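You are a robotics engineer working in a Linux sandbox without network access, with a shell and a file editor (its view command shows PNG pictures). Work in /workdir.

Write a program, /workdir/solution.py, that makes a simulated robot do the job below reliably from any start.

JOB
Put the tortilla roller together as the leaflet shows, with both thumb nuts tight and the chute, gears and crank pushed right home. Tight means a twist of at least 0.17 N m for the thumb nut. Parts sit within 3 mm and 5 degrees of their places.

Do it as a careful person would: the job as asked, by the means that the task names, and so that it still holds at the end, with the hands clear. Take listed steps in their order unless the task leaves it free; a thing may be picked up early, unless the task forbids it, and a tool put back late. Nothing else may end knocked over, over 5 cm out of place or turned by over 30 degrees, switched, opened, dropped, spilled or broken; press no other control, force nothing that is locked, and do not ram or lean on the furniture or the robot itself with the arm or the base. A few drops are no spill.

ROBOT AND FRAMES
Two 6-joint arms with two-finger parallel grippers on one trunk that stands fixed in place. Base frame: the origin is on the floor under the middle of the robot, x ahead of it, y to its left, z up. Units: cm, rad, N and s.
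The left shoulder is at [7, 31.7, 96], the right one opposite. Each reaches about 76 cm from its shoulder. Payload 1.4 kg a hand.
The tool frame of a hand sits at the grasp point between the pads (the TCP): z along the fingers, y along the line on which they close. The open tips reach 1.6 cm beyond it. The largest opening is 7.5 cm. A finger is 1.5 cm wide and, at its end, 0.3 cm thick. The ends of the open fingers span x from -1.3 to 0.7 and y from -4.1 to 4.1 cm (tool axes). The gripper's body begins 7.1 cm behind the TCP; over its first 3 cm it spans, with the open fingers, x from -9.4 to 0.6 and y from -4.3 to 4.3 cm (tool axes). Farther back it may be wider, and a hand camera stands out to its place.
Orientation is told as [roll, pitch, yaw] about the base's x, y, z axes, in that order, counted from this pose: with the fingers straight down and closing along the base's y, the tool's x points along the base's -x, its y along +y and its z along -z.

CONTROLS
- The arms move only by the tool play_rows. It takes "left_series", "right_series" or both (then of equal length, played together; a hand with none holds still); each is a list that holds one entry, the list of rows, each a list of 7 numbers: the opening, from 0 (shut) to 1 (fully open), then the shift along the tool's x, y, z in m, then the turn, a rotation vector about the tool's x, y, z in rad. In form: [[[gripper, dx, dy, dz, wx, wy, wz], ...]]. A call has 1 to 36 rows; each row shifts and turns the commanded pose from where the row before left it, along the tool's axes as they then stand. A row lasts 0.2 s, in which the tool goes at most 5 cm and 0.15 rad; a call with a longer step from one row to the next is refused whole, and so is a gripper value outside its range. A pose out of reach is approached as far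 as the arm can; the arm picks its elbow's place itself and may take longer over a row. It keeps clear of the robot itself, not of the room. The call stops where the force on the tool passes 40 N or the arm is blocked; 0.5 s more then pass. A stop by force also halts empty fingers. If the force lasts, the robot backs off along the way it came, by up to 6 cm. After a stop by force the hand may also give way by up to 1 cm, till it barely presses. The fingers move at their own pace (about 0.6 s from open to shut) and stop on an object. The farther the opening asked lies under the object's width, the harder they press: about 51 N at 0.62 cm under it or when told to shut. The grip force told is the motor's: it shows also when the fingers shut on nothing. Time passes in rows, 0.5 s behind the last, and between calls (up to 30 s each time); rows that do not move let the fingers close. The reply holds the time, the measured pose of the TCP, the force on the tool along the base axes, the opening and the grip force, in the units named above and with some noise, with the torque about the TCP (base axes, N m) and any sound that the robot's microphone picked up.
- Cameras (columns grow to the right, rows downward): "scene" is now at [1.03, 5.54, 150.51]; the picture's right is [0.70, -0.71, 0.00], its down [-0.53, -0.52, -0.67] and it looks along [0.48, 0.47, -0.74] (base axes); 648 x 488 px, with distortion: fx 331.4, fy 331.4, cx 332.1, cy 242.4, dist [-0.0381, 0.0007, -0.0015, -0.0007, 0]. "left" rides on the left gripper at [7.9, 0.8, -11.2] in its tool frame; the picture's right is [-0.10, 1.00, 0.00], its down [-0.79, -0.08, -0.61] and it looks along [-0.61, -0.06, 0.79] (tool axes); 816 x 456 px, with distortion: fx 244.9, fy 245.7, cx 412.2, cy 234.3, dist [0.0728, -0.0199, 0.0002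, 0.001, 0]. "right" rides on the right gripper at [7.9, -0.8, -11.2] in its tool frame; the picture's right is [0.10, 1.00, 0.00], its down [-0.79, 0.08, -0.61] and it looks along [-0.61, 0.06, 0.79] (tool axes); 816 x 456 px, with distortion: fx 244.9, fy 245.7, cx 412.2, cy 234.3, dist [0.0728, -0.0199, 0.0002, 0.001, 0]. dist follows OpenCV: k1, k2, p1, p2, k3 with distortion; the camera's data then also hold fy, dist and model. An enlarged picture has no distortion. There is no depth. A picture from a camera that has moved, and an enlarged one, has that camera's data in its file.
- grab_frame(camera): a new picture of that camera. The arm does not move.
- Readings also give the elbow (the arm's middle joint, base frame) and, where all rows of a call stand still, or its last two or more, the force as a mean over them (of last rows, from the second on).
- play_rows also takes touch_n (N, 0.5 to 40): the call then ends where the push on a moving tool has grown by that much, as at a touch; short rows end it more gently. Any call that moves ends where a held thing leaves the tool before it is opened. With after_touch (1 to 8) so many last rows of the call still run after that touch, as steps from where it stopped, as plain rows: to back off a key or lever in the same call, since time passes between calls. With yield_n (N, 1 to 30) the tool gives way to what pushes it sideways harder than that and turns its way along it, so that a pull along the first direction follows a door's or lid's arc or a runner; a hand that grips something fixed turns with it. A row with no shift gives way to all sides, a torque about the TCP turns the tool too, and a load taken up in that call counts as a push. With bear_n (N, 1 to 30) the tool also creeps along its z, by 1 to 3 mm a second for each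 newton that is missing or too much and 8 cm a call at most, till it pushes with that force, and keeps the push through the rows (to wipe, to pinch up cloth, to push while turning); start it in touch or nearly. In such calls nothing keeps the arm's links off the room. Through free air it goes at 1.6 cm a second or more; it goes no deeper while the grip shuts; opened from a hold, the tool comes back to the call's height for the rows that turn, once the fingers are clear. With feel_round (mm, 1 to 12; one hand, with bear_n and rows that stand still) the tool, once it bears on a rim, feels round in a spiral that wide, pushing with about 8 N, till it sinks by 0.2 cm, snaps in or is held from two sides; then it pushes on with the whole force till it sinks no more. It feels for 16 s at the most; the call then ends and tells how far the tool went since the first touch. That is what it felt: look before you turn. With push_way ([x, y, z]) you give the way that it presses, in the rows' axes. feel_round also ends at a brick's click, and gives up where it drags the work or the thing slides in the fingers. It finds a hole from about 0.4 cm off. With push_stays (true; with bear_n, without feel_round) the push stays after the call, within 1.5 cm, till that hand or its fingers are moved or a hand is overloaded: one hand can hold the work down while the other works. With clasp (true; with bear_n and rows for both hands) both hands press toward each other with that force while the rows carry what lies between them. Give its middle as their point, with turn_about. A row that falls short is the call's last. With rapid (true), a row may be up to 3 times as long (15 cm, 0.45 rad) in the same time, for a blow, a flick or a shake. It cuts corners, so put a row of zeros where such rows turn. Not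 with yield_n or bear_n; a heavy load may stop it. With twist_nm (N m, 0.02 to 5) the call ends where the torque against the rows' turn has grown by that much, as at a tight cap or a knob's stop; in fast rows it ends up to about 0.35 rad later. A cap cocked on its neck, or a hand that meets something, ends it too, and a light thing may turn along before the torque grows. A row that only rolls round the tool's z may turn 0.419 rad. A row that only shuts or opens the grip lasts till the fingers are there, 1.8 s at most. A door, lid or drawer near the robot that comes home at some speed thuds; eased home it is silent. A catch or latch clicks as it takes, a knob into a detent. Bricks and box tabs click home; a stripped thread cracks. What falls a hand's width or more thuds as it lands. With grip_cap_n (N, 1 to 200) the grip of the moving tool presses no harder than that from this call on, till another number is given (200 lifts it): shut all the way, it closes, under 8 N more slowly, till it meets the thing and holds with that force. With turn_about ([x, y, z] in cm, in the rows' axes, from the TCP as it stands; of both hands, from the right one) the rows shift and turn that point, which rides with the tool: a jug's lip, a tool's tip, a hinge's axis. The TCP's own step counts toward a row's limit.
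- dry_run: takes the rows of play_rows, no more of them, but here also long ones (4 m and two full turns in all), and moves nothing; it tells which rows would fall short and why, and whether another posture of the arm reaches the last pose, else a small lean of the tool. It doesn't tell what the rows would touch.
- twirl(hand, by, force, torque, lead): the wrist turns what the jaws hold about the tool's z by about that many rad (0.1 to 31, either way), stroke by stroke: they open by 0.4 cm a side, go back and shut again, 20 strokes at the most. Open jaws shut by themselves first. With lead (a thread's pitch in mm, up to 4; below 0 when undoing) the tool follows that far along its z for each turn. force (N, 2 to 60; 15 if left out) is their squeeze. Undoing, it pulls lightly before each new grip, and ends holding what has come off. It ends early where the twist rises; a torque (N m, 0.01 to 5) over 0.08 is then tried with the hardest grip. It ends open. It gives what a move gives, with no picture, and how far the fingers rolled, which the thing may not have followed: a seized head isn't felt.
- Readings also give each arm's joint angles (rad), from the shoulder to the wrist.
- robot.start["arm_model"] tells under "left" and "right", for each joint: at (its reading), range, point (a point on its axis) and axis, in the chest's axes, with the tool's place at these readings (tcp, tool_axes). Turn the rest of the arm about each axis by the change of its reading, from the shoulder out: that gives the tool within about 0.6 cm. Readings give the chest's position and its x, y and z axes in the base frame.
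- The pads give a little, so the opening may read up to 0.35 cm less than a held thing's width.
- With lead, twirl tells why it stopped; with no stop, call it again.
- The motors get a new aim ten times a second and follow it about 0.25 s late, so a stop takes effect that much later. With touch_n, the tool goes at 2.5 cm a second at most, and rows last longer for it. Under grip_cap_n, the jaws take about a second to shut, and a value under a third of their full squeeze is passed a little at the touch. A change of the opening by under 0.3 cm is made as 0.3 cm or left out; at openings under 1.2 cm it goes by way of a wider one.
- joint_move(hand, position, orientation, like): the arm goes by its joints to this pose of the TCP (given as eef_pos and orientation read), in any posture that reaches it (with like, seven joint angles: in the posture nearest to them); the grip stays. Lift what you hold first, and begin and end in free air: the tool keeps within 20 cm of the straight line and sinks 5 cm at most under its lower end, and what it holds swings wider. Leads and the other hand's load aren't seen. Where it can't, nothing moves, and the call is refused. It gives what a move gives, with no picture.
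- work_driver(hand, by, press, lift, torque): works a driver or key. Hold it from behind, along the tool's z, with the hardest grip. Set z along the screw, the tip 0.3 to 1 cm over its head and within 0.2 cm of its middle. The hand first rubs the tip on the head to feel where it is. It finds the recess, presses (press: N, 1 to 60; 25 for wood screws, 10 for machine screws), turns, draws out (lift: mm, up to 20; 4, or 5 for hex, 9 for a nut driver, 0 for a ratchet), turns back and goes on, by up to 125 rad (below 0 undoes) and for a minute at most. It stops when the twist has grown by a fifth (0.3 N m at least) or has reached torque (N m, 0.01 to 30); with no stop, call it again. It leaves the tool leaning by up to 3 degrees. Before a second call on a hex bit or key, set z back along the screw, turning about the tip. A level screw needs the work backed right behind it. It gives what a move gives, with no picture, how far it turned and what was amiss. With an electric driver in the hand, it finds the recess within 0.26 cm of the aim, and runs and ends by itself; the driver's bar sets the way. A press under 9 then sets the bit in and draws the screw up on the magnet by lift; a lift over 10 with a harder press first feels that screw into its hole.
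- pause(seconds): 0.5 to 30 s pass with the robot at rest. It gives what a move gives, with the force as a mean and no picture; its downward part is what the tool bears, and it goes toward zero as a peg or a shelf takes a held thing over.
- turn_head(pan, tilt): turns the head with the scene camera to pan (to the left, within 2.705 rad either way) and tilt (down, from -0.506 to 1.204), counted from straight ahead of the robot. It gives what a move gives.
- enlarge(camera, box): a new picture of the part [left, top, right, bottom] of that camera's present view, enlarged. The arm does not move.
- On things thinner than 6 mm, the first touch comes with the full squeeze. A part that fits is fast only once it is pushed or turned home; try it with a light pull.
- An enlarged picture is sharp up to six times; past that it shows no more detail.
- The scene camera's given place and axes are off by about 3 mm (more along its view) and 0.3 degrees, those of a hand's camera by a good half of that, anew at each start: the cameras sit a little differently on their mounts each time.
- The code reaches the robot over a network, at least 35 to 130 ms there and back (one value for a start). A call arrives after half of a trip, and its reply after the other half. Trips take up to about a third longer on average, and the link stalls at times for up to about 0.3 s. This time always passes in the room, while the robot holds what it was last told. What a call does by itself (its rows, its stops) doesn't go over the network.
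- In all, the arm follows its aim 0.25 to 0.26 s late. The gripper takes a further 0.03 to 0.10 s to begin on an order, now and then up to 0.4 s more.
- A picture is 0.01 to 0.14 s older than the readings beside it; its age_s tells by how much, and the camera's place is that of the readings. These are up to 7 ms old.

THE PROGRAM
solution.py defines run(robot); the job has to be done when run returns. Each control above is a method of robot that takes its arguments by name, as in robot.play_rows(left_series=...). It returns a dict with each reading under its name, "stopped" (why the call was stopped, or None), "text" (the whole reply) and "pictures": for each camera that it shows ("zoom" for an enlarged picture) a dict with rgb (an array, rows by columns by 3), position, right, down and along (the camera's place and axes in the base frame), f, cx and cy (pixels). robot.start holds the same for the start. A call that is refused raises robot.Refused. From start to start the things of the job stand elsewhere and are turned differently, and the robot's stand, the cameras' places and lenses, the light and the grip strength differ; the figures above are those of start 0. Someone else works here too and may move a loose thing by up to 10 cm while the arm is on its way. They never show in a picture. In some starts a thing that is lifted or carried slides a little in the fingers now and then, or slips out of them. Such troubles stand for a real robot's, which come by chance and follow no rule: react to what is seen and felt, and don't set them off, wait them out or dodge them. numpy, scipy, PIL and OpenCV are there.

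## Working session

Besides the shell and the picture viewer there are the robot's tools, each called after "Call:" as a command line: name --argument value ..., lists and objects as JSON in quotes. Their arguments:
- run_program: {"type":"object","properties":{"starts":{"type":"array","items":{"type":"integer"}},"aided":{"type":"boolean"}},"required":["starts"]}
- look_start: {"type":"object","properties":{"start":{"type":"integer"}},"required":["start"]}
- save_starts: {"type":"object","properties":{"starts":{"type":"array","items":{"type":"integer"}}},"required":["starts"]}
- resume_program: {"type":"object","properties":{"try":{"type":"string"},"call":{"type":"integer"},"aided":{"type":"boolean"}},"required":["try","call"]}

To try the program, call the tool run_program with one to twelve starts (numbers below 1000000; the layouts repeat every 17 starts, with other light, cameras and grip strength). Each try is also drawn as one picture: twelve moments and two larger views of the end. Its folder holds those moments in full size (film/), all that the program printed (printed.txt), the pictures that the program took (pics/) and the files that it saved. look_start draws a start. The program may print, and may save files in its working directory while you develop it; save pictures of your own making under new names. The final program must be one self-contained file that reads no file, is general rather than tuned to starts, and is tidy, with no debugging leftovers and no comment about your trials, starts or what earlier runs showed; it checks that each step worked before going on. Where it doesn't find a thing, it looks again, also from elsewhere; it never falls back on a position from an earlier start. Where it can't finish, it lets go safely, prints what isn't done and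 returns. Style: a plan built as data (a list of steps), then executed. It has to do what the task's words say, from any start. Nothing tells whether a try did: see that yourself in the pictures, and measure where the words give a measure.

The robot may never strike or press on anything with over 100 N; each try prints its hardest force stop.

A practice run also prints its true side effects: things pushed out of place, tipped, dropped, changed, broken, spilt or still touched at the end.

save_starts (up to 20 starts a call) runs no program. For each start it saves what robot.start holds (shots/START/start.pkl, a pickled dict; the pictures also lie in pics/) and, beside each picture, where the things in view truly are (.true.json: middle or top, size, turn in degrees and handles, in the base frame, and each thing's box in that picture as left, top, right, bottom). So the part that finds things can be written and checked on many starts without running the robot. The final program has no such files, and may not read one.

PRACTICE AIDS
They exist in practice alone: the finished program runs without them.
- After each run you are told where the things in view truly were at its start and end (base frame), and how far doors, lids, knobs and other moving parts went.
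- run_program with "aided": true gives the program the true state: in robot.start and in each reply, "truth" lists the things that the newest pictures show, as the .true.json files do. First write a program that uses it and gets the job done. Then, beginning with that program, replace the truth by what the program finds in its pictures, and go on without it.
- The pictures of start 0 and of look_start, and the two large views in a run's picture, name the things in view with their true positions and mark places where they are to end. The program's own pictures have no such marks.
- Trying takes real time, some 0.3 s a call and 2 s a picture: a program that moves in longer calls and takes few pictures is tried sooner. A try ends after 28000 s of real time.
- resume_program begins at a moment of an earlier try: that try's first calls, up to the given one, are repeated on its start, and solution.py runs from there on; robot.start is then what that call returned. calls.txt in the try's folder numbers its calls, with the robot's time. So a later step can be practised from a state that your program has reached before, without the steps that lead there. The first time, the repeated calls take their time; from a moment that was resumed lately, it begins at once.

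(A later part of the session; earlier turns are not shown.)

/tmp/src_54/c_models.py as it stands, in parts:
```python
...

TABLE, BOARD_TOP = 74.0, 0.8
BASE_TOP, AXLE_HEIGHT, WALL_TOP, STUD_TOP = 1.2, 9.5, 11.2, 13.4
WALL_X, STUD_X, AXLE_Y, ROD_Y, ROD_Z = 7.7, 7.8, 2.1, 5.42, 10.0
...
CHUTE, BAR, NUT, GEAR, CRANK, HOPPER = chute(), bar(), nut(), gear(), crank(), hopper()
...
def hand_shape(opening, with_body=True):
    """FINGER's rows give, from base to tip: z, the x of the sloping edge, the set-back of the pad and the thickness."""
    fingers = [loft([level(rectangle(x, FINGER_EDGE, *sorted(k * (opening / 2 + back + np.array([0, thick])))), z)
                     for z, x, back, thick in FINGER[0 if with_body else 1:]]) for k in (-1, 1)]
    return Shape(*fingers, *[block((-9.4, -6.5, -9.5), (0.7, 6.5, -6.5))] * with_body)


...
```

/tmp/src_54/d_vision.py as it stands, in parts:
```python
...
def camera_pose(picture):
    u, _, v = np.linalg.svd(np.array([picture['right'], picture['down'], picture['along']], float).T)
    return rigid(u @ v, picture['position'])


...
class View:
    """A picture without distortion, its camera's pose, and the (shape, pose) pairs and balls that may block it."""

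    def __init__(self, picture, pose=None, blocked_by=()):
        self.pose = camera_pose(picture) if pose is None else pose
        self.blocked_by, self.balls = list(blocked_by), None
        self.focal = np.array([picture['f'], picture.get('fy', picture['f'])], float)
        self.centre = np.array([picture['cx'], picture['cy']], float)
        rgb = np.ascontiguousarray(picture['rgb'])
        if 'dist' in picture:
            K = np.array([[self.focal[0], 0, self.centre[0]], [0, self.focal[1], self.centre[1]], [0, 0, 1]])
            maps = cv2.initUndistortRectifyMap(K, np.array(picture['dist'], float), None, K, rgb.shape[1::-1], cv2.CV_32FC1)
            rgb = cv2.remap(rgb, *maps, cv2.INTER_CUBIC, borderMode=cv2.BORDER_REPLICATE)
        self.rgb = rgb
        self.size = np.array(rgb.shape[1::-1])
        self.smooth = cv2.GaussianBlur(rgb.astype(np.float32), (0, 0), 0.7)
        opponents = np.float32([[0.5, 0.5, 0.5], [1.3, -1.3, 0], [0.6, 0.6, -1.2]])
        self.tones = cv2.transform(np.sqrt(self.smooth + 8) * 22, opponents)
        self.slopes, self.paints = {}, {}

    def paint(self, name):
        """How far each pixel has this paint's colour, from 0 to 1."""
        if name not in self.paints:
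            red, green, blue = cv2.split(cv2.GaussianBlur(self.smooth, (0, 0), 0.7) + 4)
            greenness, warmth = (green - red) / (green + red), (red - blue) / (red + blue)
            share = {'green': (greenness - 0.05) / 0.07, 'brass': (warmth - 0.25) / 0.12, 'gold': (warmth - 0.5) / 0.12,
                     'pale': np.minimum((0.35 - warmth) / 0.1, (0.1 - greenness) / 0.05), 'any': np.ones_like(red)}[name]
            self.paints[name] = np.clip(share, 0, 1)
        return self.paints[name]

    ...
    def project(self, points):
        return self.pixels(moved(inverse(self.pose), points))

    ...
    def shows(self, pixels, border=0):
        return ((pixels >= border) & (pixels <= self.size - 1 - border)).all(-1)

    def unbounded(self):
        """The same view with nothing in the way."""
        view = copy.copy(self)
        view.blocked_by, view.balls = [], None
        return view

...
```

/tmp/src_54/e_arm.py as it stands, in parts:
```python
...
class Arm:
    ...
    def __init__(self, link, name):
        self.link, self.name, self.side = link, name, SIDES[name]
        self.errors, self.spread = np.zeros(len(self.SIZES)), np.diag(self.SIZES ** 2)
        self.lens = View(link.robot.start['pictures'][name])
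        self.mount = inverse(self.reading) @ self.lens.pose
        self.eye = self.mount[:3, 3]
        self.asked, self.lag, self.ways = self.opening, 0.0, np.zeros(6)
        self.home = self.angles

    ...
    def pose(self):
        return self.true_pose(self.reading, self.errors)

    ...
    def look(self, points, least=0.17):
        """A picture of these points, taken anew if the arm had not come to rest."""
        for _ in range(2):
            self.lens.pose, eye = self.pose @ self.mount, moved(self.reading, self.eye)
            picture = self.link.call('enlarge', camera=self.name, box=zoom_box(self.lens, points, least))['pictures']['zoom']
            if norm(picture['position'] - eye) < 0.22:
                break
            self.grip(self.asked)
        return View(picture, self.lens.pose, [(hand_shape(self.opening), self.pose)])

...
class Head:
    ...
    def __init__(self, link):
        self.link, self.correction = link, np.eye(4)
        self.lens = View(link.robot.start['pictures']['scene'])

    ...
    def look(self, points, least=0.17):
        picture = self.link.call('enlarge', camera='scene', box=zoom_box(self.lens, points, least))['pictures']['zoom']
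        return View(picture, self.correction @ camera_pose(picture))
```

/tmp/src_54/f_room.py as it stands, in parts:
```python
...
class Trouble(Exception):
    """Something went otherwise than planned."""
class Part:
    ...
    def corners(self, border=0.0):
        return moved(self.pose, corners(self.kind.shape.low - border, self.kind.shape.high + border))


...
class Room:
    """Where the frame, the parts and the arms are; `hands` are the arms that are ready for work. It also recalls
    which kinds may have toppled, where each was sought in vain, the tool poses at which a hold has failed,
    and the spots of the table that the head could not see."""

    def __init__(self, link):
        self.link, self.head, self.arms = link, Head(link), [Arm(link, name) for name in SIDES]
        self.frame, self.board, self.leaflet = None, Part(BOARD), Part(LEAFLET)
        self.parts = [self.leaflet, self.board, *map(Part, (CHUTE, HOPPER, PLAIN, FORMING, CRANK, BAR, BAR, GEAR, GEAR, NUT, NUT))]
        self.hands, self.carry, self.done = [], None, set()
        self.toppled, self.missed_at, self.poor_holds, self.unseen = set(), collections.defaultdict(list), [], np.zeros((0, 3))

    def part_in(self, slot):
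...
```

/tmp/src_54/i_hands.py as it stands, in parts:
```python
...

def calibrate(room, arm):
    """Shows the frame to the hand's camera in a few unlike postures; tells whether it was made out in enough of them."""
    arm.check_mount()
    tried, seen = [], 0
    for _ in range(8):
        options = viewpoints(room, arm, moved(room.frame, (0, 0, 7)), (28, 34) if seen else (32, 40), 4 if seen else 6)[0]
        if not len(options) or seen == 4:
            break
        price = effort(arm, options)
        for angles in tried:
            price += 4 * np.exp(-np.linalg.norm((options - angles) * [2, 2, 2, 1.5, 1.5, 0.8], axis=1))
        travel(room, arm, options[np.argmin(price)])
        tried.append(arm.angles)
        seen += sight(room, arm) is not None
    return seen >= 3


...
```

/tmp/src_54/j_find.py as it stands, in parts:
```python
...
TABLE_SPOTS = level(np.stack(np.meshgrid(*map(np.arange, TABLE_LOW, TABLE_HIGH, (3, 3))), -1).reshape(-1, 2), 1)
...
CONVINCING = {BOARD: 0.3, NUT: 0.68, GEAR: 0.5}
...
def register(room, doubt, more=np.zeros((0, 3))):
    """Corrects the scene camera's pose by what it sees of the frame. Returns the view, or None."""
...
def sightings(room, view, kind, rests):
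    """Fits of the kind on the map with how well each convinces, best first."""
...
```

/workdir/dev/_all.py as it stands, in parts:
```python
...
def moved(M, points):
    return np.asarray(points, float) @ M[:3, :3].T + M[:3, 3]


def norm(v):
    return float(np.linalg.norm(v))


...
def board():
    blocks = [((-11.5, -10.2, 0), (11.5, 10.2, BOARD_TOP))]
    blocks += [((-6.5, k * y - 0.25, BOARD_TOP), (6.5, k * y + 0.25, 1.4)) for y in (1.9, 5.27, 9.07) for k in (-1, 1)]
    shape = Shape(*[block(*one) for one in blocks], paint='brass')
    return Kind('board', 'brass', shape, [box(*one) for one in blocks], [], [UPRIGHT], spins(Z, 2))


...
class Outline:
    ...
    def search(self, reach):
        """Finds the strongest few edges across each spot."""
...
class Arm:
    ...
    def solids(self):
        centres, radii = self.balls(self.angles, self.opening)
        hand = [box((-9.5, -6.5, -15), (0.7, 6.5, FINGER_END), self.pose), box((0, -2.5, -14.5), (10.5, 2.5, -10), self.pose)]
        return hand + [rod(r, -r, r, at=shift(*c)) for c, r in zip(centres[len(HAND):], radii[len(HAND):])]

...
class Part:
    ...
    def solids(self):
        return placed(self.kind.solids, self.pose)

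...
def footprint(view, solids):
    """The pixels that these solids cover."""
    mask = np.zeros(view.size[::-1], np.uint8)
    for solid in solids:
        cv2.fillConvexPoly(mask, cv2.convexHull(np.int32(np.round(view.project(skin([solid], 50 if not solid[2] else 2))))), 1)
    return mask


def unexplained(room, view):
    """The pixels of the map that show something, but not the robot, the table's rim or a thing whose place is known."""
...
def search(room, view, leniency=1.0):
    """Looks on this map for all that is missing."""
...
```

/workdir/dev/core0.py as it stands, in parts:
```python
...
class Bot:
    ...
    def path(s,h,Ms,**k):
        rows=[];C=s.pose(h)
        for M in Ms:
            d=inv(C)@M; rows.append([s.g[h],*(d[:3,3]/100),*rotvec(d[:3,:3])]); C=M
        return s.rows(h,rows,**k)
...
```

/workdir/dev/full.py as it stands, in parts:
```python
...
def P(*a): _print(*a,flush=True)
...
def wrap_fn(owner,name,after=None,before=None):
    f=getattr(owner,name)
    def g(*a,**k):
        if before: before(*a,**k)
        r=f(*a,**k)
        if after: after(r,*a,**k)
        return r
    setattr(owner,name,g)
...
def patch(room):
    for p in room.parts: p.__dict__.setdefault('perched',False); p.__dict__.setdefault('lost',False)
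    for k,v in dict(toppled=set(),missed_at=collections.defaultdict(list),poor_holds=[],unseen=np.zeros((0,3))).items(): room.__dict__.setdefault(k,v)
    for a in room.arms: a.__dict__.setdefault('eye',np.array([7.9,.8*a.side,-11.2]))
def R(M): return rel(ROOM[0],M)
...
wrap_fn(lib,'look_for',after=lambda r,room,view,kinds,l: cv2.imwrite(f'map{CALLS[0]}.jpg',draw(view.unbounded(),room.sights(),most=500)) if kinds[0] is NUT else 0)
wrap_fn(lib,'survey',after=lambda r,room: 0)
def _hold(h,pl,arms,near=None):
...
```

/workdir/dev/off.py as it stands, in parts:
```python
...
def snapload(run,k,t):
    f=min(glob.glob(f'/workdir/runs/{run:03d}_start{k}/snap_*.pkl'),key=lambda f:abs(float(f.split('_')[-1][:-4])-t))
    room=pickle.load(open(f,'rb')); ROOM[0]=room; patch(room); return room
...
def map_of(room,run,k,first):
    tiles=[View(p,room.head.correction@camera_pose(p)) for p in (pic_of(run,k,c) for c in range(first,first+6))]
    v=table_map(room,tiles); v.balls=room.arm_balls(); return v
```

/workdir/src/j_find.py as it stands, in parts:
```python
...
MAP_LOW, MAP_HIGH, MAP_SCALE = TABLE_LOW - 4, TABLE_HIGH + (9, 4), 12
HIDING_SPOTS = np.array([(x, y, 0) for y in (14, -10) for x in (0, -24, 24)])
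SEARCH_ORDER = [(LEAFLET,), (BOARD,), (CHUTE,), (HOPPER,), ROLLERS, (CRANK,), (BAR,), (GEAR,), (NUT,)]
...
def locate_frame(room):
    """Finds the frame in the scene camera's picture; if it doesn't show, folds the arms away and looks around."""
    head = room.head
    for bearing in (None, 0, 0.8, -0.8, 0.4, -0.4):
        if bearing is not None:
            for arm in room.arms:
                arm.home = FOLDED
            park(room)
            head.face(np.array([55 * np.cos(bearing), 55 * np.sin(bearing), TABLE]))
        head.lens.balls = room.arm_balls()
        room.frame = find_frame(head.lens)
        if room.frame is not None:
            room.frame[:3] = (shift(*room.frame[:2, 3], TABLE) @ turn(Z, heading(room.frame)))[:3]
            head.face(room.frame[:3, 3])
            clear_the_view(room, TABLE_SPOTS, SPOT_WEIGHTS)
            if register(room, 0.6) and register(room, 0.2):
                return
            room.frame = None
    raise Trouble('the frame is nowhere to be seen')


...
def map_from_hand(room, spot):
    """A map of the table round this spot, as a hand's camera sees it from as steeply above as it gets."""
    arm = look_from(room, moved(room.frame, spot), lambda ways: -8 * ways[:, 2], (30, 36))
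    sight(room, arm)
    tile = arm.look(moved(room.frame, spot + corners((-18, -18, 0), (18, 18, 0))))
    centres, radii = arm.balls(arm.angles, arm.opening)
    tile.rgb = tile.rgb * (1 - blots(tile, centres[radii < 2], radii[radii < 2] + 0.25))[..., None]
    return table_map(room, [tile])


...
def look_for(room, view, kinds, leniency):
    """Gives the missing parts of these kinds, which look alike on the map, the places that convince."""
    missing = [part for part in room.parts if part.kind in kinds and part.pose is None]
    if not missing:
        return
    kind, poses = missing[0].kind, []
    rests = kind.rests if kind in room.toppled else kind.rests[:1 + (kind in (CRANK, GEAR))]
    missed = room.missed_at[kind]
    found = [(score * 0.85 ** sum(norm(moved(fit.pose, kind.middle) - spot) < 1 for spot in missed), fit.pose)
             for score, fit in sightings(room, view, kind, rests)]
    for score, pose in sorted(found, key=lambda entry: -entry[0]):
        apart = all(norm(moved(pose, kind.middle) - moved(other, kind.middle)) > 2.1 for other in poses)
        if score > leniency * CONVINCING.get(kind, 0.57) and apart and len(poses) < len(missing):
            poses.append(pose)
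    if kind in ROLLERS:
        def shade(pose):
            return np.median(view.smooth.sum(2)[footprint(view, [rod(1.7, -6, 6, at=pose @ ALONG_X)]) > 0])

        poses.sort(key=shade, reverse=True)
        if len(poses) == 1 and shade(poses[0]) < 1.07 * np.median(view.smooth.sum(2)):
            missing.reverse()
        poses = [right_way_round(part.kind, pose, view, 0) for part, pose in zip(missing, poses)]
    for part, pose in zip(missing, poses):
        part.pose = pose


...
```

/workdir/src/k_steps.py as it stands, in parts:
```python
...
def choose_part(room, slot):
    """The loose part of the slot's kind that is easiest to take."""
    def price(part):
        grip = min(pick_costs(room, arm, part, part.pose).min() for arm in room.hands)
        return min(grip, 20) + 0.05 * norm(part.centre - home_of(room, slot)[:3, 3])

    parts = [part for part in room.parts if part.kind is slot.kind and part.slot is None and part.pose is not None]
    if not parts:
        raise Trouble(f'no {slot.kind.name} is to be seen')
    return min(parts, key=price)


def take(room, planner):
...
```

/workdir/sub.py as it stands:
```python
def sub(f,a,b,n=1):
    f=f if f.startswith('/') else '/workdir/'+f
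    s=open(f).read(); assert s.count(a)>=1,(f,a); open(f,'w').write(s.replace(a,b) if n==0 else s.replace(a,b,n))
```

View /workdir/pics/v.png

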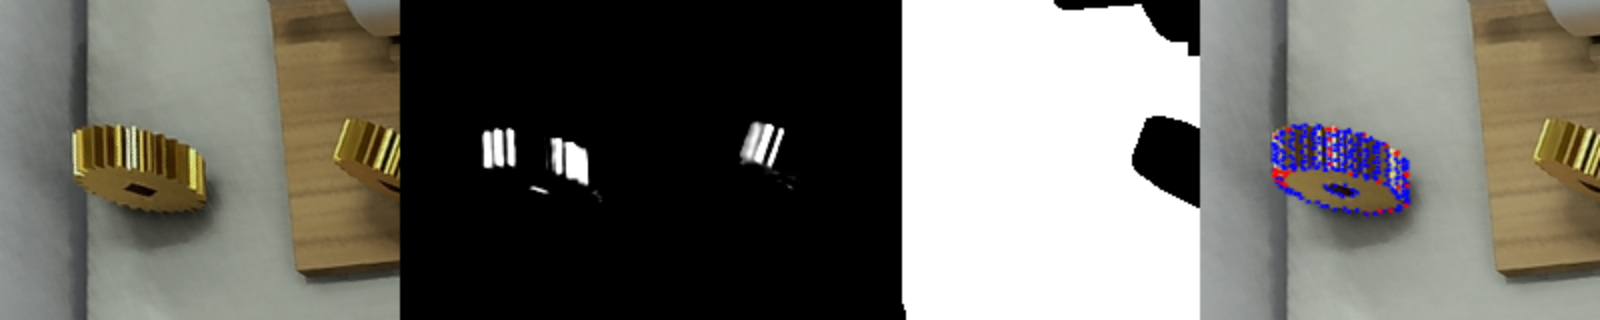

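```bash
cd /workdir/dev && cat > x32.py <<'E'
from off import *
import re
def first_map(run,k):
    L=open(f'/workdir/runs/{run:03d}_start{k}/log.txt').read()
    m=re.search(r'== find the parts \(call (\d+)',L); m2=re.search(r'== learn where the hands truly are \(call (\d+), t=(\d+)',L)
    if not m2: return None
    maps=sorted(int(os.path.basename(f)[3:-4]) for f in glob.glob(f'/workdir/runs/{run:03d}_start{k}/map*.jpg'))
    return maps[0]-5,float(m2.group(2))
def load(run,k):
    r=first_map(run,k)
    if r is None: return None
    room=snapload(run,k,r[1]); return room,map_of(room,run,k,r[0])
RUNS=[(int(d.split('/')[-1][:3]),int(d.split('start')[1])) for d in sorted(glob.glob('/workdir/runs/05[34]_*')+glob.glob('/workdir/runs/04[5-9]_*'))]
if __name__=='__main__':
  seen=set()
  for run,k in RUNS[::-1]:
    if k in seen: continue
    try: room,v=load(run,k)
    except Exception as e: continue
    seen.add(k)
    r,g,b=cv2.split(cv2.GaussianBlur(v.smooth,(0,0),.7)+4); w=(r-b)/(r+b); gr=(g-r)/(g+r)
    tab=np.median(v.smooth[150:600,100:1100].reshape(-1,3),0)
    bo=footprint(v,room.board.solids[:1]).astype(bool)&(unexplained(room,v)>0) if room.board.pose is not None else None
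    gs=[np.percentile(w[cv2.erode(footprint(v,p.solids),np.ones((3,3),np.uint8))>0],[25,50,75]).round(2).tolist() for p in room.parts if p.kind is GEAR and p.pose is not None]
    print(run,k,tab.round(),'tw %.2f tg %.2f'%((tab[0]-tab[2])/(tab[0]+tab[2]),(tab[1]-tab[0])/(tab[1]+tab[0])),'board',np.percentile(w[bo],[50,95]).round(2) if bo is not None else None,gs)
E
python x32.py
```

```text
54 51 [198. 181. 150.] tw 0.14 tg -0.04 board [0.39 0.47] [[0.66, 0.79, 0.85]]
54 46 [193. 169. 139.] tw 0.16 tg -0.07 board [0.42 0.5 ] [[0.67, 0.8, 0.86], [0.49, 0.52, 0.64]]
54 41 [188. 186. 178.] tw 0.03 tg -0.00 board [0.27 0.34] [[0.49, 0.56, 0.64]]
54 40 [209. 192. 168.] tw 0.11 tg -0.04 board [0.36 0.46] [[0.63, 0.66, 0.69], [0.58, 0.62, 0.7]]
54 39 [220. 193. 162.] tw 0.15 tg -0.06 board [0.4  0.46] [[0.68, 0.71, 0.75], [0.7, 0.77, 0.79]]
54 38 [193. 185. 161.] tw 0.09 tg -0.02 board [0.33 0.4 ] [[0.65, 0.76, 0.79], [0.49, 0.52, 0.61]]
54 37 [214. 199. 172.] tw 0.11 tg -0.04 board [0.36 0.42] [[0.64, 0.65, 0.66], [0.57, 0.64, 0.68]]
54 36 [167. 173. 159.] tw 0.03 tg 0.02 board [0.29 0.33] [[0.47, 0.52, 0.6]]
54 35 [208. 186. 154.] tw 0.15 tg -0.06 board [0.39 0.48] [[0.58, 0.66, 0.75], [0.44, 0.59, 0.67]]
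53 34 [211. 199. 171.] tw 0.11 tg -0.03 board None [[0.46, 0.67, 0.81], [0.67, 0.79, 0.83]]
53 33 [166. 158. 136.] tw 0.10 tg -0.02 board [0.35 0.41] [[0.63, 0.7, 0.74], [0.58, 0.61, 0.63]]
53 32 [184. 166. 133.] tw 0.16 tg -0.05 board [0.41 0.48] [[0.7, 0.78, 0.8], [0.68, 0.72, 0.74]]
53 31 [192. 172. 146.] tw 0.14 tg -0.06 board [0.39 0.45] [[0.67, 0.74, 0.76], [0.56, 0.6, 0.65]]
53 30 [189. 174. 150.] tw 0.12 tg -0.04 board [0.36 0.43] [[0.62, 0.66, 0.68], [0.57, 0.59, 0.62]]
53 29 [185. 175. 151.] tw 0.10 tg -0.03 board [0.36 0.44] [[0.66, 0.78, 0.83], [0.44, 0.47, 0.59]]
53 28 [175. 167. 152.] tw 0.07 tg -0.02 board [0.32 0.37] [[0.54, 0.59, 0.61], [0.41, 0.56, 0.65]]
53 24 [207. 188. 167.] tw 0.11 tg -0.05 board [0.35 0.44] [[0.53, 0.61, 0.69], [0.54, 0.55, 0.64]]
53 19 [177. 175. 158.] tw 0.05 tg -0.01 board [0.31 0.35] [[0.51, 0.55, 0.61]]
49 27 [204. 189. 159.] tw 0.12 tg -0.04 board [0.38 0.44] [[0.62, 0.72, 0.76], [0.58, 0.63, 0.66]]
49 26 [172. 161. 145.] tw 0.09 tg -0.03 board [0.34 0.4 ] [[0.58, 0.61, 0.62], [0.57, 0.63, 0.65]]
49 25 [203. 178. 143.] tw 0.17 tg -0.07 board [0.42 0.49] [[0.66, 0.68, 0.71], [0.57, 0.67, 0.75]]
49 23 [201. 186. 162.] tw 0.11 tg -0.04 board [0.36 0.46] [[0.58, 0.65, 0.68], [0.57, 0.59, 0.65]]
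49 22 [179. 173. 148.] tw 0.09 tg -0.02 board [0.35 0.41] [[0.62, 0.68, 0.72], [0.6, 0.72, 0.77]]
49 21 [183. 182. 167.] tw 0.05 tg -0.00 board [0.3  0.37] [[0.63, 0.74, 0.78], [0.46, 0.49, 0.59]]
49 20 [180. 169. 144.] tw 0.11 tg -0.03 board [0.37 0.44] [[0.66, 0.67, 0.68], [0.6, 0.67, 0.7]]
49 18 [215. 199. 174.] tw 0.11 tg -0.04 board [0.35 0.43] [[0.54, 0.61, 0.71], [0.39, 0.52, 0.62]]
49 17 [204. 187. 160.] tw 0.12 tg -0.04 board None [[0.7, 0.81, 0.84]]
47 8 [205. 189. 166.] tw 0.11 tg -0.04 board [0.35 0.41] [[0.6, 0.62, 0.66], [0.54, 0.63, 0.69]]
47 7 [194. 175. 147.] tw 0.14 tg -0.05 board [0.38 0.46] [[0.56, 0.63, 0.73], [0.56, 0.57, 0.66]]
47 4 [210. 190. 162.] tw 0.13 tg -0.05 board [0.37 0.44] [[0.65, 0.77, 0.81], [0.51, 0.54, 0.62]]
47 2 [189. 175. 148.] tw 0.12 tg -0.04 board [0.38 0.42] [[0.51, 0.57, 0.65], [0.49, 0.52, 0.63]]
47 16 [213. 188. 156.] tw 0.16 tg -0.06 board [0.4  0.46] [[0.66, 0.72, 0.76], [0.61, 0.64, 0.65]]
47 15 [199. 179. 148.] tw 0.15 tg -0.05 board [0.4  0.46] [[0.66, 0.75, 0.78], [0.64, 0.7, 0.72]]
47 14 [207. 191. 160.] tw 0.13 tg -0.04 board [0.38 0.45] [[0.68, 0.74, 0.76], [0.55, 0.61, 0.66]]
47 10 [203. 180. 152.] tw 0.15 tg -0.06 board [0.4  0.45] [[0.67, 0.75, 0.77], [0.63, 0.65, 0.69]]
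47 1 [207. 195. 166.] tw 0.11 tg -0.03 board [0.36 0.43] [[0.55, 0.63, 0.73], [0.41, 0.55, 0.64]]
45 9 [195. 181. 151.] tw 0.13 tg -0.04 board [0.37 0.46] [[0.61, 0.64, 0.65], [0.61, 0.66, 0.68]]
45 6 [161. 143. 115.] tw 0.17 tg -0.06 board [0.42 0.52] [[0.62, 0.7, 0.73], [0.6, 0.64, 0.69]]
45 5 [215. 200. 179.] tw 0.09 tg -0.04 board [0.34 0.4 ] [[0.62, 0.66, 0.7], [0.63, 0.71, 0.74]]
45 3 [191. 179. 154.] tw 0.11 tg -0.03 board [0.37 0.44] [[0.65, 0.66, 0.67], [0.59, 0.66, 0.7]]
45 13 [202. 184. 160.] tw 0.12 tg -0.05 board [0.36 0.43] [[0.64, 0.68, 0.7], [0.57, 0.58, 0.63]]
45 12 [182. 164. 136.] tw 0.15 tg -0.05 board [0.4  0.49] [[0.66, 0.79, 0.85], [0.48, 0.51, 0.63]]
45 11 [193. 178. 151.] tw 0.12 tg -0.04 board [0.38 0.45] [[0.56, 0.63, 0.65], [0.44, 0.58, 0.7]]
45 0 [219. 197. 170.] tw 0.13 tg -0.05 board [0.36 0.44] [[0.67, 0.8, 0.84]]
```

```bash
cd /workdir && python - <<'E'
from sub import sub
sub('src/d_vision.py','''    """A picture without distortion, its camera's pose, and the (shape, pose) pairs and balls that may block it."""

    def __init__(self, picture, pose=None, blocked_by=()):''','''    """A picture without distortion or colour cast, its camera's pose, and the (shape, pose) pairs and balls that may block it."""

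    def __init__(self, picture, pose=None, blocked_by=(), gains=1):''')
sub('src/d_vision.py',"rgb = np.ascontiguousarray(picture['rgb'])","rgb = np.ascontiguousarray(picture['rgb'] * gains + 0.5, np.uint8)")
sub('src/d_vision.py',"'gold': (warmth - 0.5) / 0.12","'gold': (warmth - 0.48) / 0.12")
sub('src/d_vision.py','''    def unbounded(self):''','''    def gains_for(self, points, colour):
        """The gains for red, green and blue that give most of these points this colour."""
        pixels = self.project(points)
        columns, rows = pixels[self.shows(pixels)].astype(int).T
        seen = self.smooth[rows, columns] + 4
        gains = np.median(colour / seen * seen.mean(1, keepdims=True), 0) if len(seen) > 30 else np.ones(3)
        return np.maximum(gains / gains.max(), 0.7)

    def unbounded(self):''')
sub('src/e_arm.py',"""        self.eye = self.mount[:3, 3]
""","""        self.eye, self.gains = self.mount[:3, 3], 1
""")
sub('src/e_arm.py',"return View(picture, self.lens.pose, [(hand_shape(self.opening), self.pose)])","return View(picture, self.lens.pose, [(hand_shape(self.opening), self.pose)], self.gains)")
sub('src/e_arm.py',"self.link, self.correction = link, np.eye(4)\n        self.lens = View(link.robot","self.link, self.correction, self.gains = link, np.eye(4), 1\n        self.lens = View(link.robot")
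sub('src/e_arm.py',"return View(picture, self.correction @ camera_pose(picture))","return View(picture, self.correction @ camera_pose(picture), gains=self.gains)")
sub('src/i_hands.py','''def calibrate(room, arm):''','''def balance_colours(room, camera):
    """Frees the head's or a hand's pictures of their colour cast, by the look of the table."""
    spots, camera.gains = moved(room.frame, TABLE_SPOTS[TABLE_SPOTS[:, 1] < 10]), 1
    camera.gains = camera.look(spots).gains_for(spots, TABLE_COLOUR)


def calibrate(room, arm):''')
sub('src/i_hands.py','''        tried.append(arm.angles)
''','''        if not seen:
            balance_colours(room, arm)
        tried.append(arm.angles)
''')
sub('src/j_find.py','''            if register(room, 0.6) and''','''            balance_colours(room, head)
            if register(room, 0.6) and''')
sub('src/j_find.py',"for x in (0, -24, 24)])","for x in (0, -28, 28)])")
sub('src/j_find.py',"corners((-18, -18, 0), (18, 18, 0))","corners((-20, -18, 0), (20, 18, 0))")
sub('src/j_find.py',"if score > leniency * CONVINCING.get(kind, 0.57) and apart","if score > leniency * 0.7 ** room.wanted[kind] * CONVINCING.get(kind, 0.57) and apart")
sub('src/c_models.py',"TABLE, BOARD_TOP = 74.0, 0.8\n","TABLE, BOARD_TOP, TABLE_COLOUR = 74.0, 0.8, np.array([199, 183, 157])\n")
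sub('src/k_steps.py','''    if not parts:
        raise Trouble(f'no {slot.kind.name} is to be seen')
''','''    if not parts:
        room.wanted[slot.kind] += 1
        raise Trouble(f'no {slot.kind.name} is to be seen')
    room.wanted[slot.kind] = 0
''')
sub('src/f_room.py','''    which kinds may have toppled, where each was sought in vain, the tool poses at which a hold has failed,
    and the spots of the table that the head could not see."""''','''    which kinds may have toppled, where each was sought in vain, how often each was wanted and not to be seen,
    the tool poses at which a hold has failed, and the spots of the table that the head could not see."""''')
sub('src/f_room.py','''        self.toppled, self.missed_at, self.poor_holds, self.unseen = set(), collections.defaultdict(list), [], np.zeros((0, 3))
''','''        self.toppled, self.missed_at, self.wanted = set(), collections.defaultdict(list), collections.Counter()
        self.poor_holds, self.unseen = [], np.zeros((0, 3))
''')
sub('dev/full.py',"poor_holds=[],","poor_holds=[],wanted=collections.Counter(),")
sub('dev/full.py',"    for a in room.arms: a.__dict__.setdefault('eye'","    for a in (*room.arms,room.head): a.__dict__.setdefault('gains',1)\n    for a in room.arms: a.__dict__.setdefault('eye'")
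sub('dev/full.py',"wrap_fn(lib,'survey',","wrap_fn(lib,'balance_colours',after=lambda r,room,c: P(' gains',c.gains))\nwrap_fn(lib,'survey',")
sub('dev/off.py',"tiles=[View(p,room.head.correction@camera_pose(p)) for p","tiles=[View(p,room.head.correction@camera_pose(p),gains=room.head.gains) for p")
E
cd dev; cat > x33.py <<'E'
from x32 import *
# redo the first search with and without the colour balance
for run,k in eval(sys.argv[1]):
    r=first_map(run,k); room,v=load(run,k); spots=moved(room.frame,TABLE_SPOTS[TABLE_SPOTS[:,1]<10])
    gains=v.gains_for(spots,TABLE_COLOUR); out=[]
    for g in (1,gains):
        room.head.gains=g; v=map_of(room,run,k,r[0]); keep=[(p,p.pose) for p in room.parts]
        for kind in (GEAR,NUT):
            for p in room.parts:
                if p.kind in (kind,NUT): p.pose=None
            S=sightings(room,v,kind,kind.rests[:1+(kind is GEAR)]); L=[]
            for s,f in S:
                if all(norm(f.pose[:3,3]-o)>2.1 for _,o in L): L.append((round(float(s),2),f.pose[:3,3]))
            out.append([s for s,_ in L[:3]])
            for p,q in keep: p.pose=q
    print(run,k,gains.round(2),'gear',out[0],out[2],'nut',out[1],out[3],flush=True)
E
export OMP_NUM_THREADS=1 OPENBLAS_NUM_THREADS=1; (python x33.py "[(54,36),(54,41),(54,46),(54,38),(53,19),(53,29),(54,35)]" > /tmp/a.txt 2>&1 & python x33.py "[(53,28),(53,32),(49,21),(49,18),(45,6),(49,25),(54,51)]" > /tmp/b.txt 2>&1; wait); cat /tmp/a.txt /tmp/b.txt
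```

```text
54 36 [1.   0.88 0.81] gear [0.58, 0.42, 0.37] [0.67, 0.61, 0.51] nut [0.89, 0.88, 0.63] [0.88, 0.88, 0.64]
54 41 [1.   0.91 0.8 ] gear [0.62, 0.46, 0.29] [0.72, 0.66] nut [0.9, 0.89, 0.57] [0.89, 0.89, 0.56]
54 46 [0.94 0.97 1.  ] gear [0.81, 0.61, 0.38] [0.8, 0.58, 0.38] nut [0.89, 0.89, 0.55] [0.89, 0.89, 0.55]
54 38 [1.   0.95 0.91] gear [0.78, 0.67, 0.22] [0.8, 0.7, 0.27] nut [0.88, 0.88, 0.47] [0.88, 0.88, 0.46]
53 19 [1.   0.92 0.86] gear [0.66, 0.5, 0.39] [0.73, 0.64, 0.35] nut [0.88, 0.85, 0.62] [0.88, 0.85, 0.63]
53 29 [1.   0.96 0.94] gear [0.82, 0.53, 0.12] [0.79, 0.57, 0.23] nut [0.89, 0.88, 0.55] [0.89, 0.88, 0.53]
54 35 [0.97 0.99 1.  ] gear [0.77, 0.67, 0.42] [0.75, 0.64, 0.26] nut [0.88, 0.88, 0.53] [0.88, 0.88, 0.54]
53 28 [1.   0.95 0.88] gear [0.73, 0.61, 0.33] [0.76, 0.66, 0.4] nut [0.89, 0.88, 0.48] [0.89, 0.87, 0.49]
53 32 [0.95 0.96 1.  ] gear [0.79, 0.77, 0.3] [0.78, 0.78, 0.26] nut [0.87, 0.86, 0.5] [0.87, 0.86, 0.49]
49 21 [1.   0.91 0.85] gear [0.79, 0.57, 0.2] [0.8, 0.68, 0.24] nut [0.88, 0.88, 0.49] [0.88, 0.88, 0.48]
49 18 [1.   0.98 0.94] gear [0.73, 0.52, 0.2] [0.75, 0.58, 0.06] nut [0.89, 0.88, 0.55] [0.89, 0.88, 0.53]
45 6 [0.93 0.95 1.  ] gear [0.77, 0.76, 0.37] [0.74, 0.73, 0.46] nut [0.88, 0.86, 0.43] [0.88, 0.86, 0.42]
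49 25 [0.92 0.95 1.  ] gear [0.8, 0.72, 0.22] [0.78, 0.69] nut [0.88, 0.87, 0.54] [0.88, 0.88, 0.55]
54 51 [0.99 0.98 1.  ] gear [0.2, 0.2, 0.03] [0.21, 0.2, 0.03] nut [0.89, 0.88, 0.45] [0.89, 0.88, 0.44]
```

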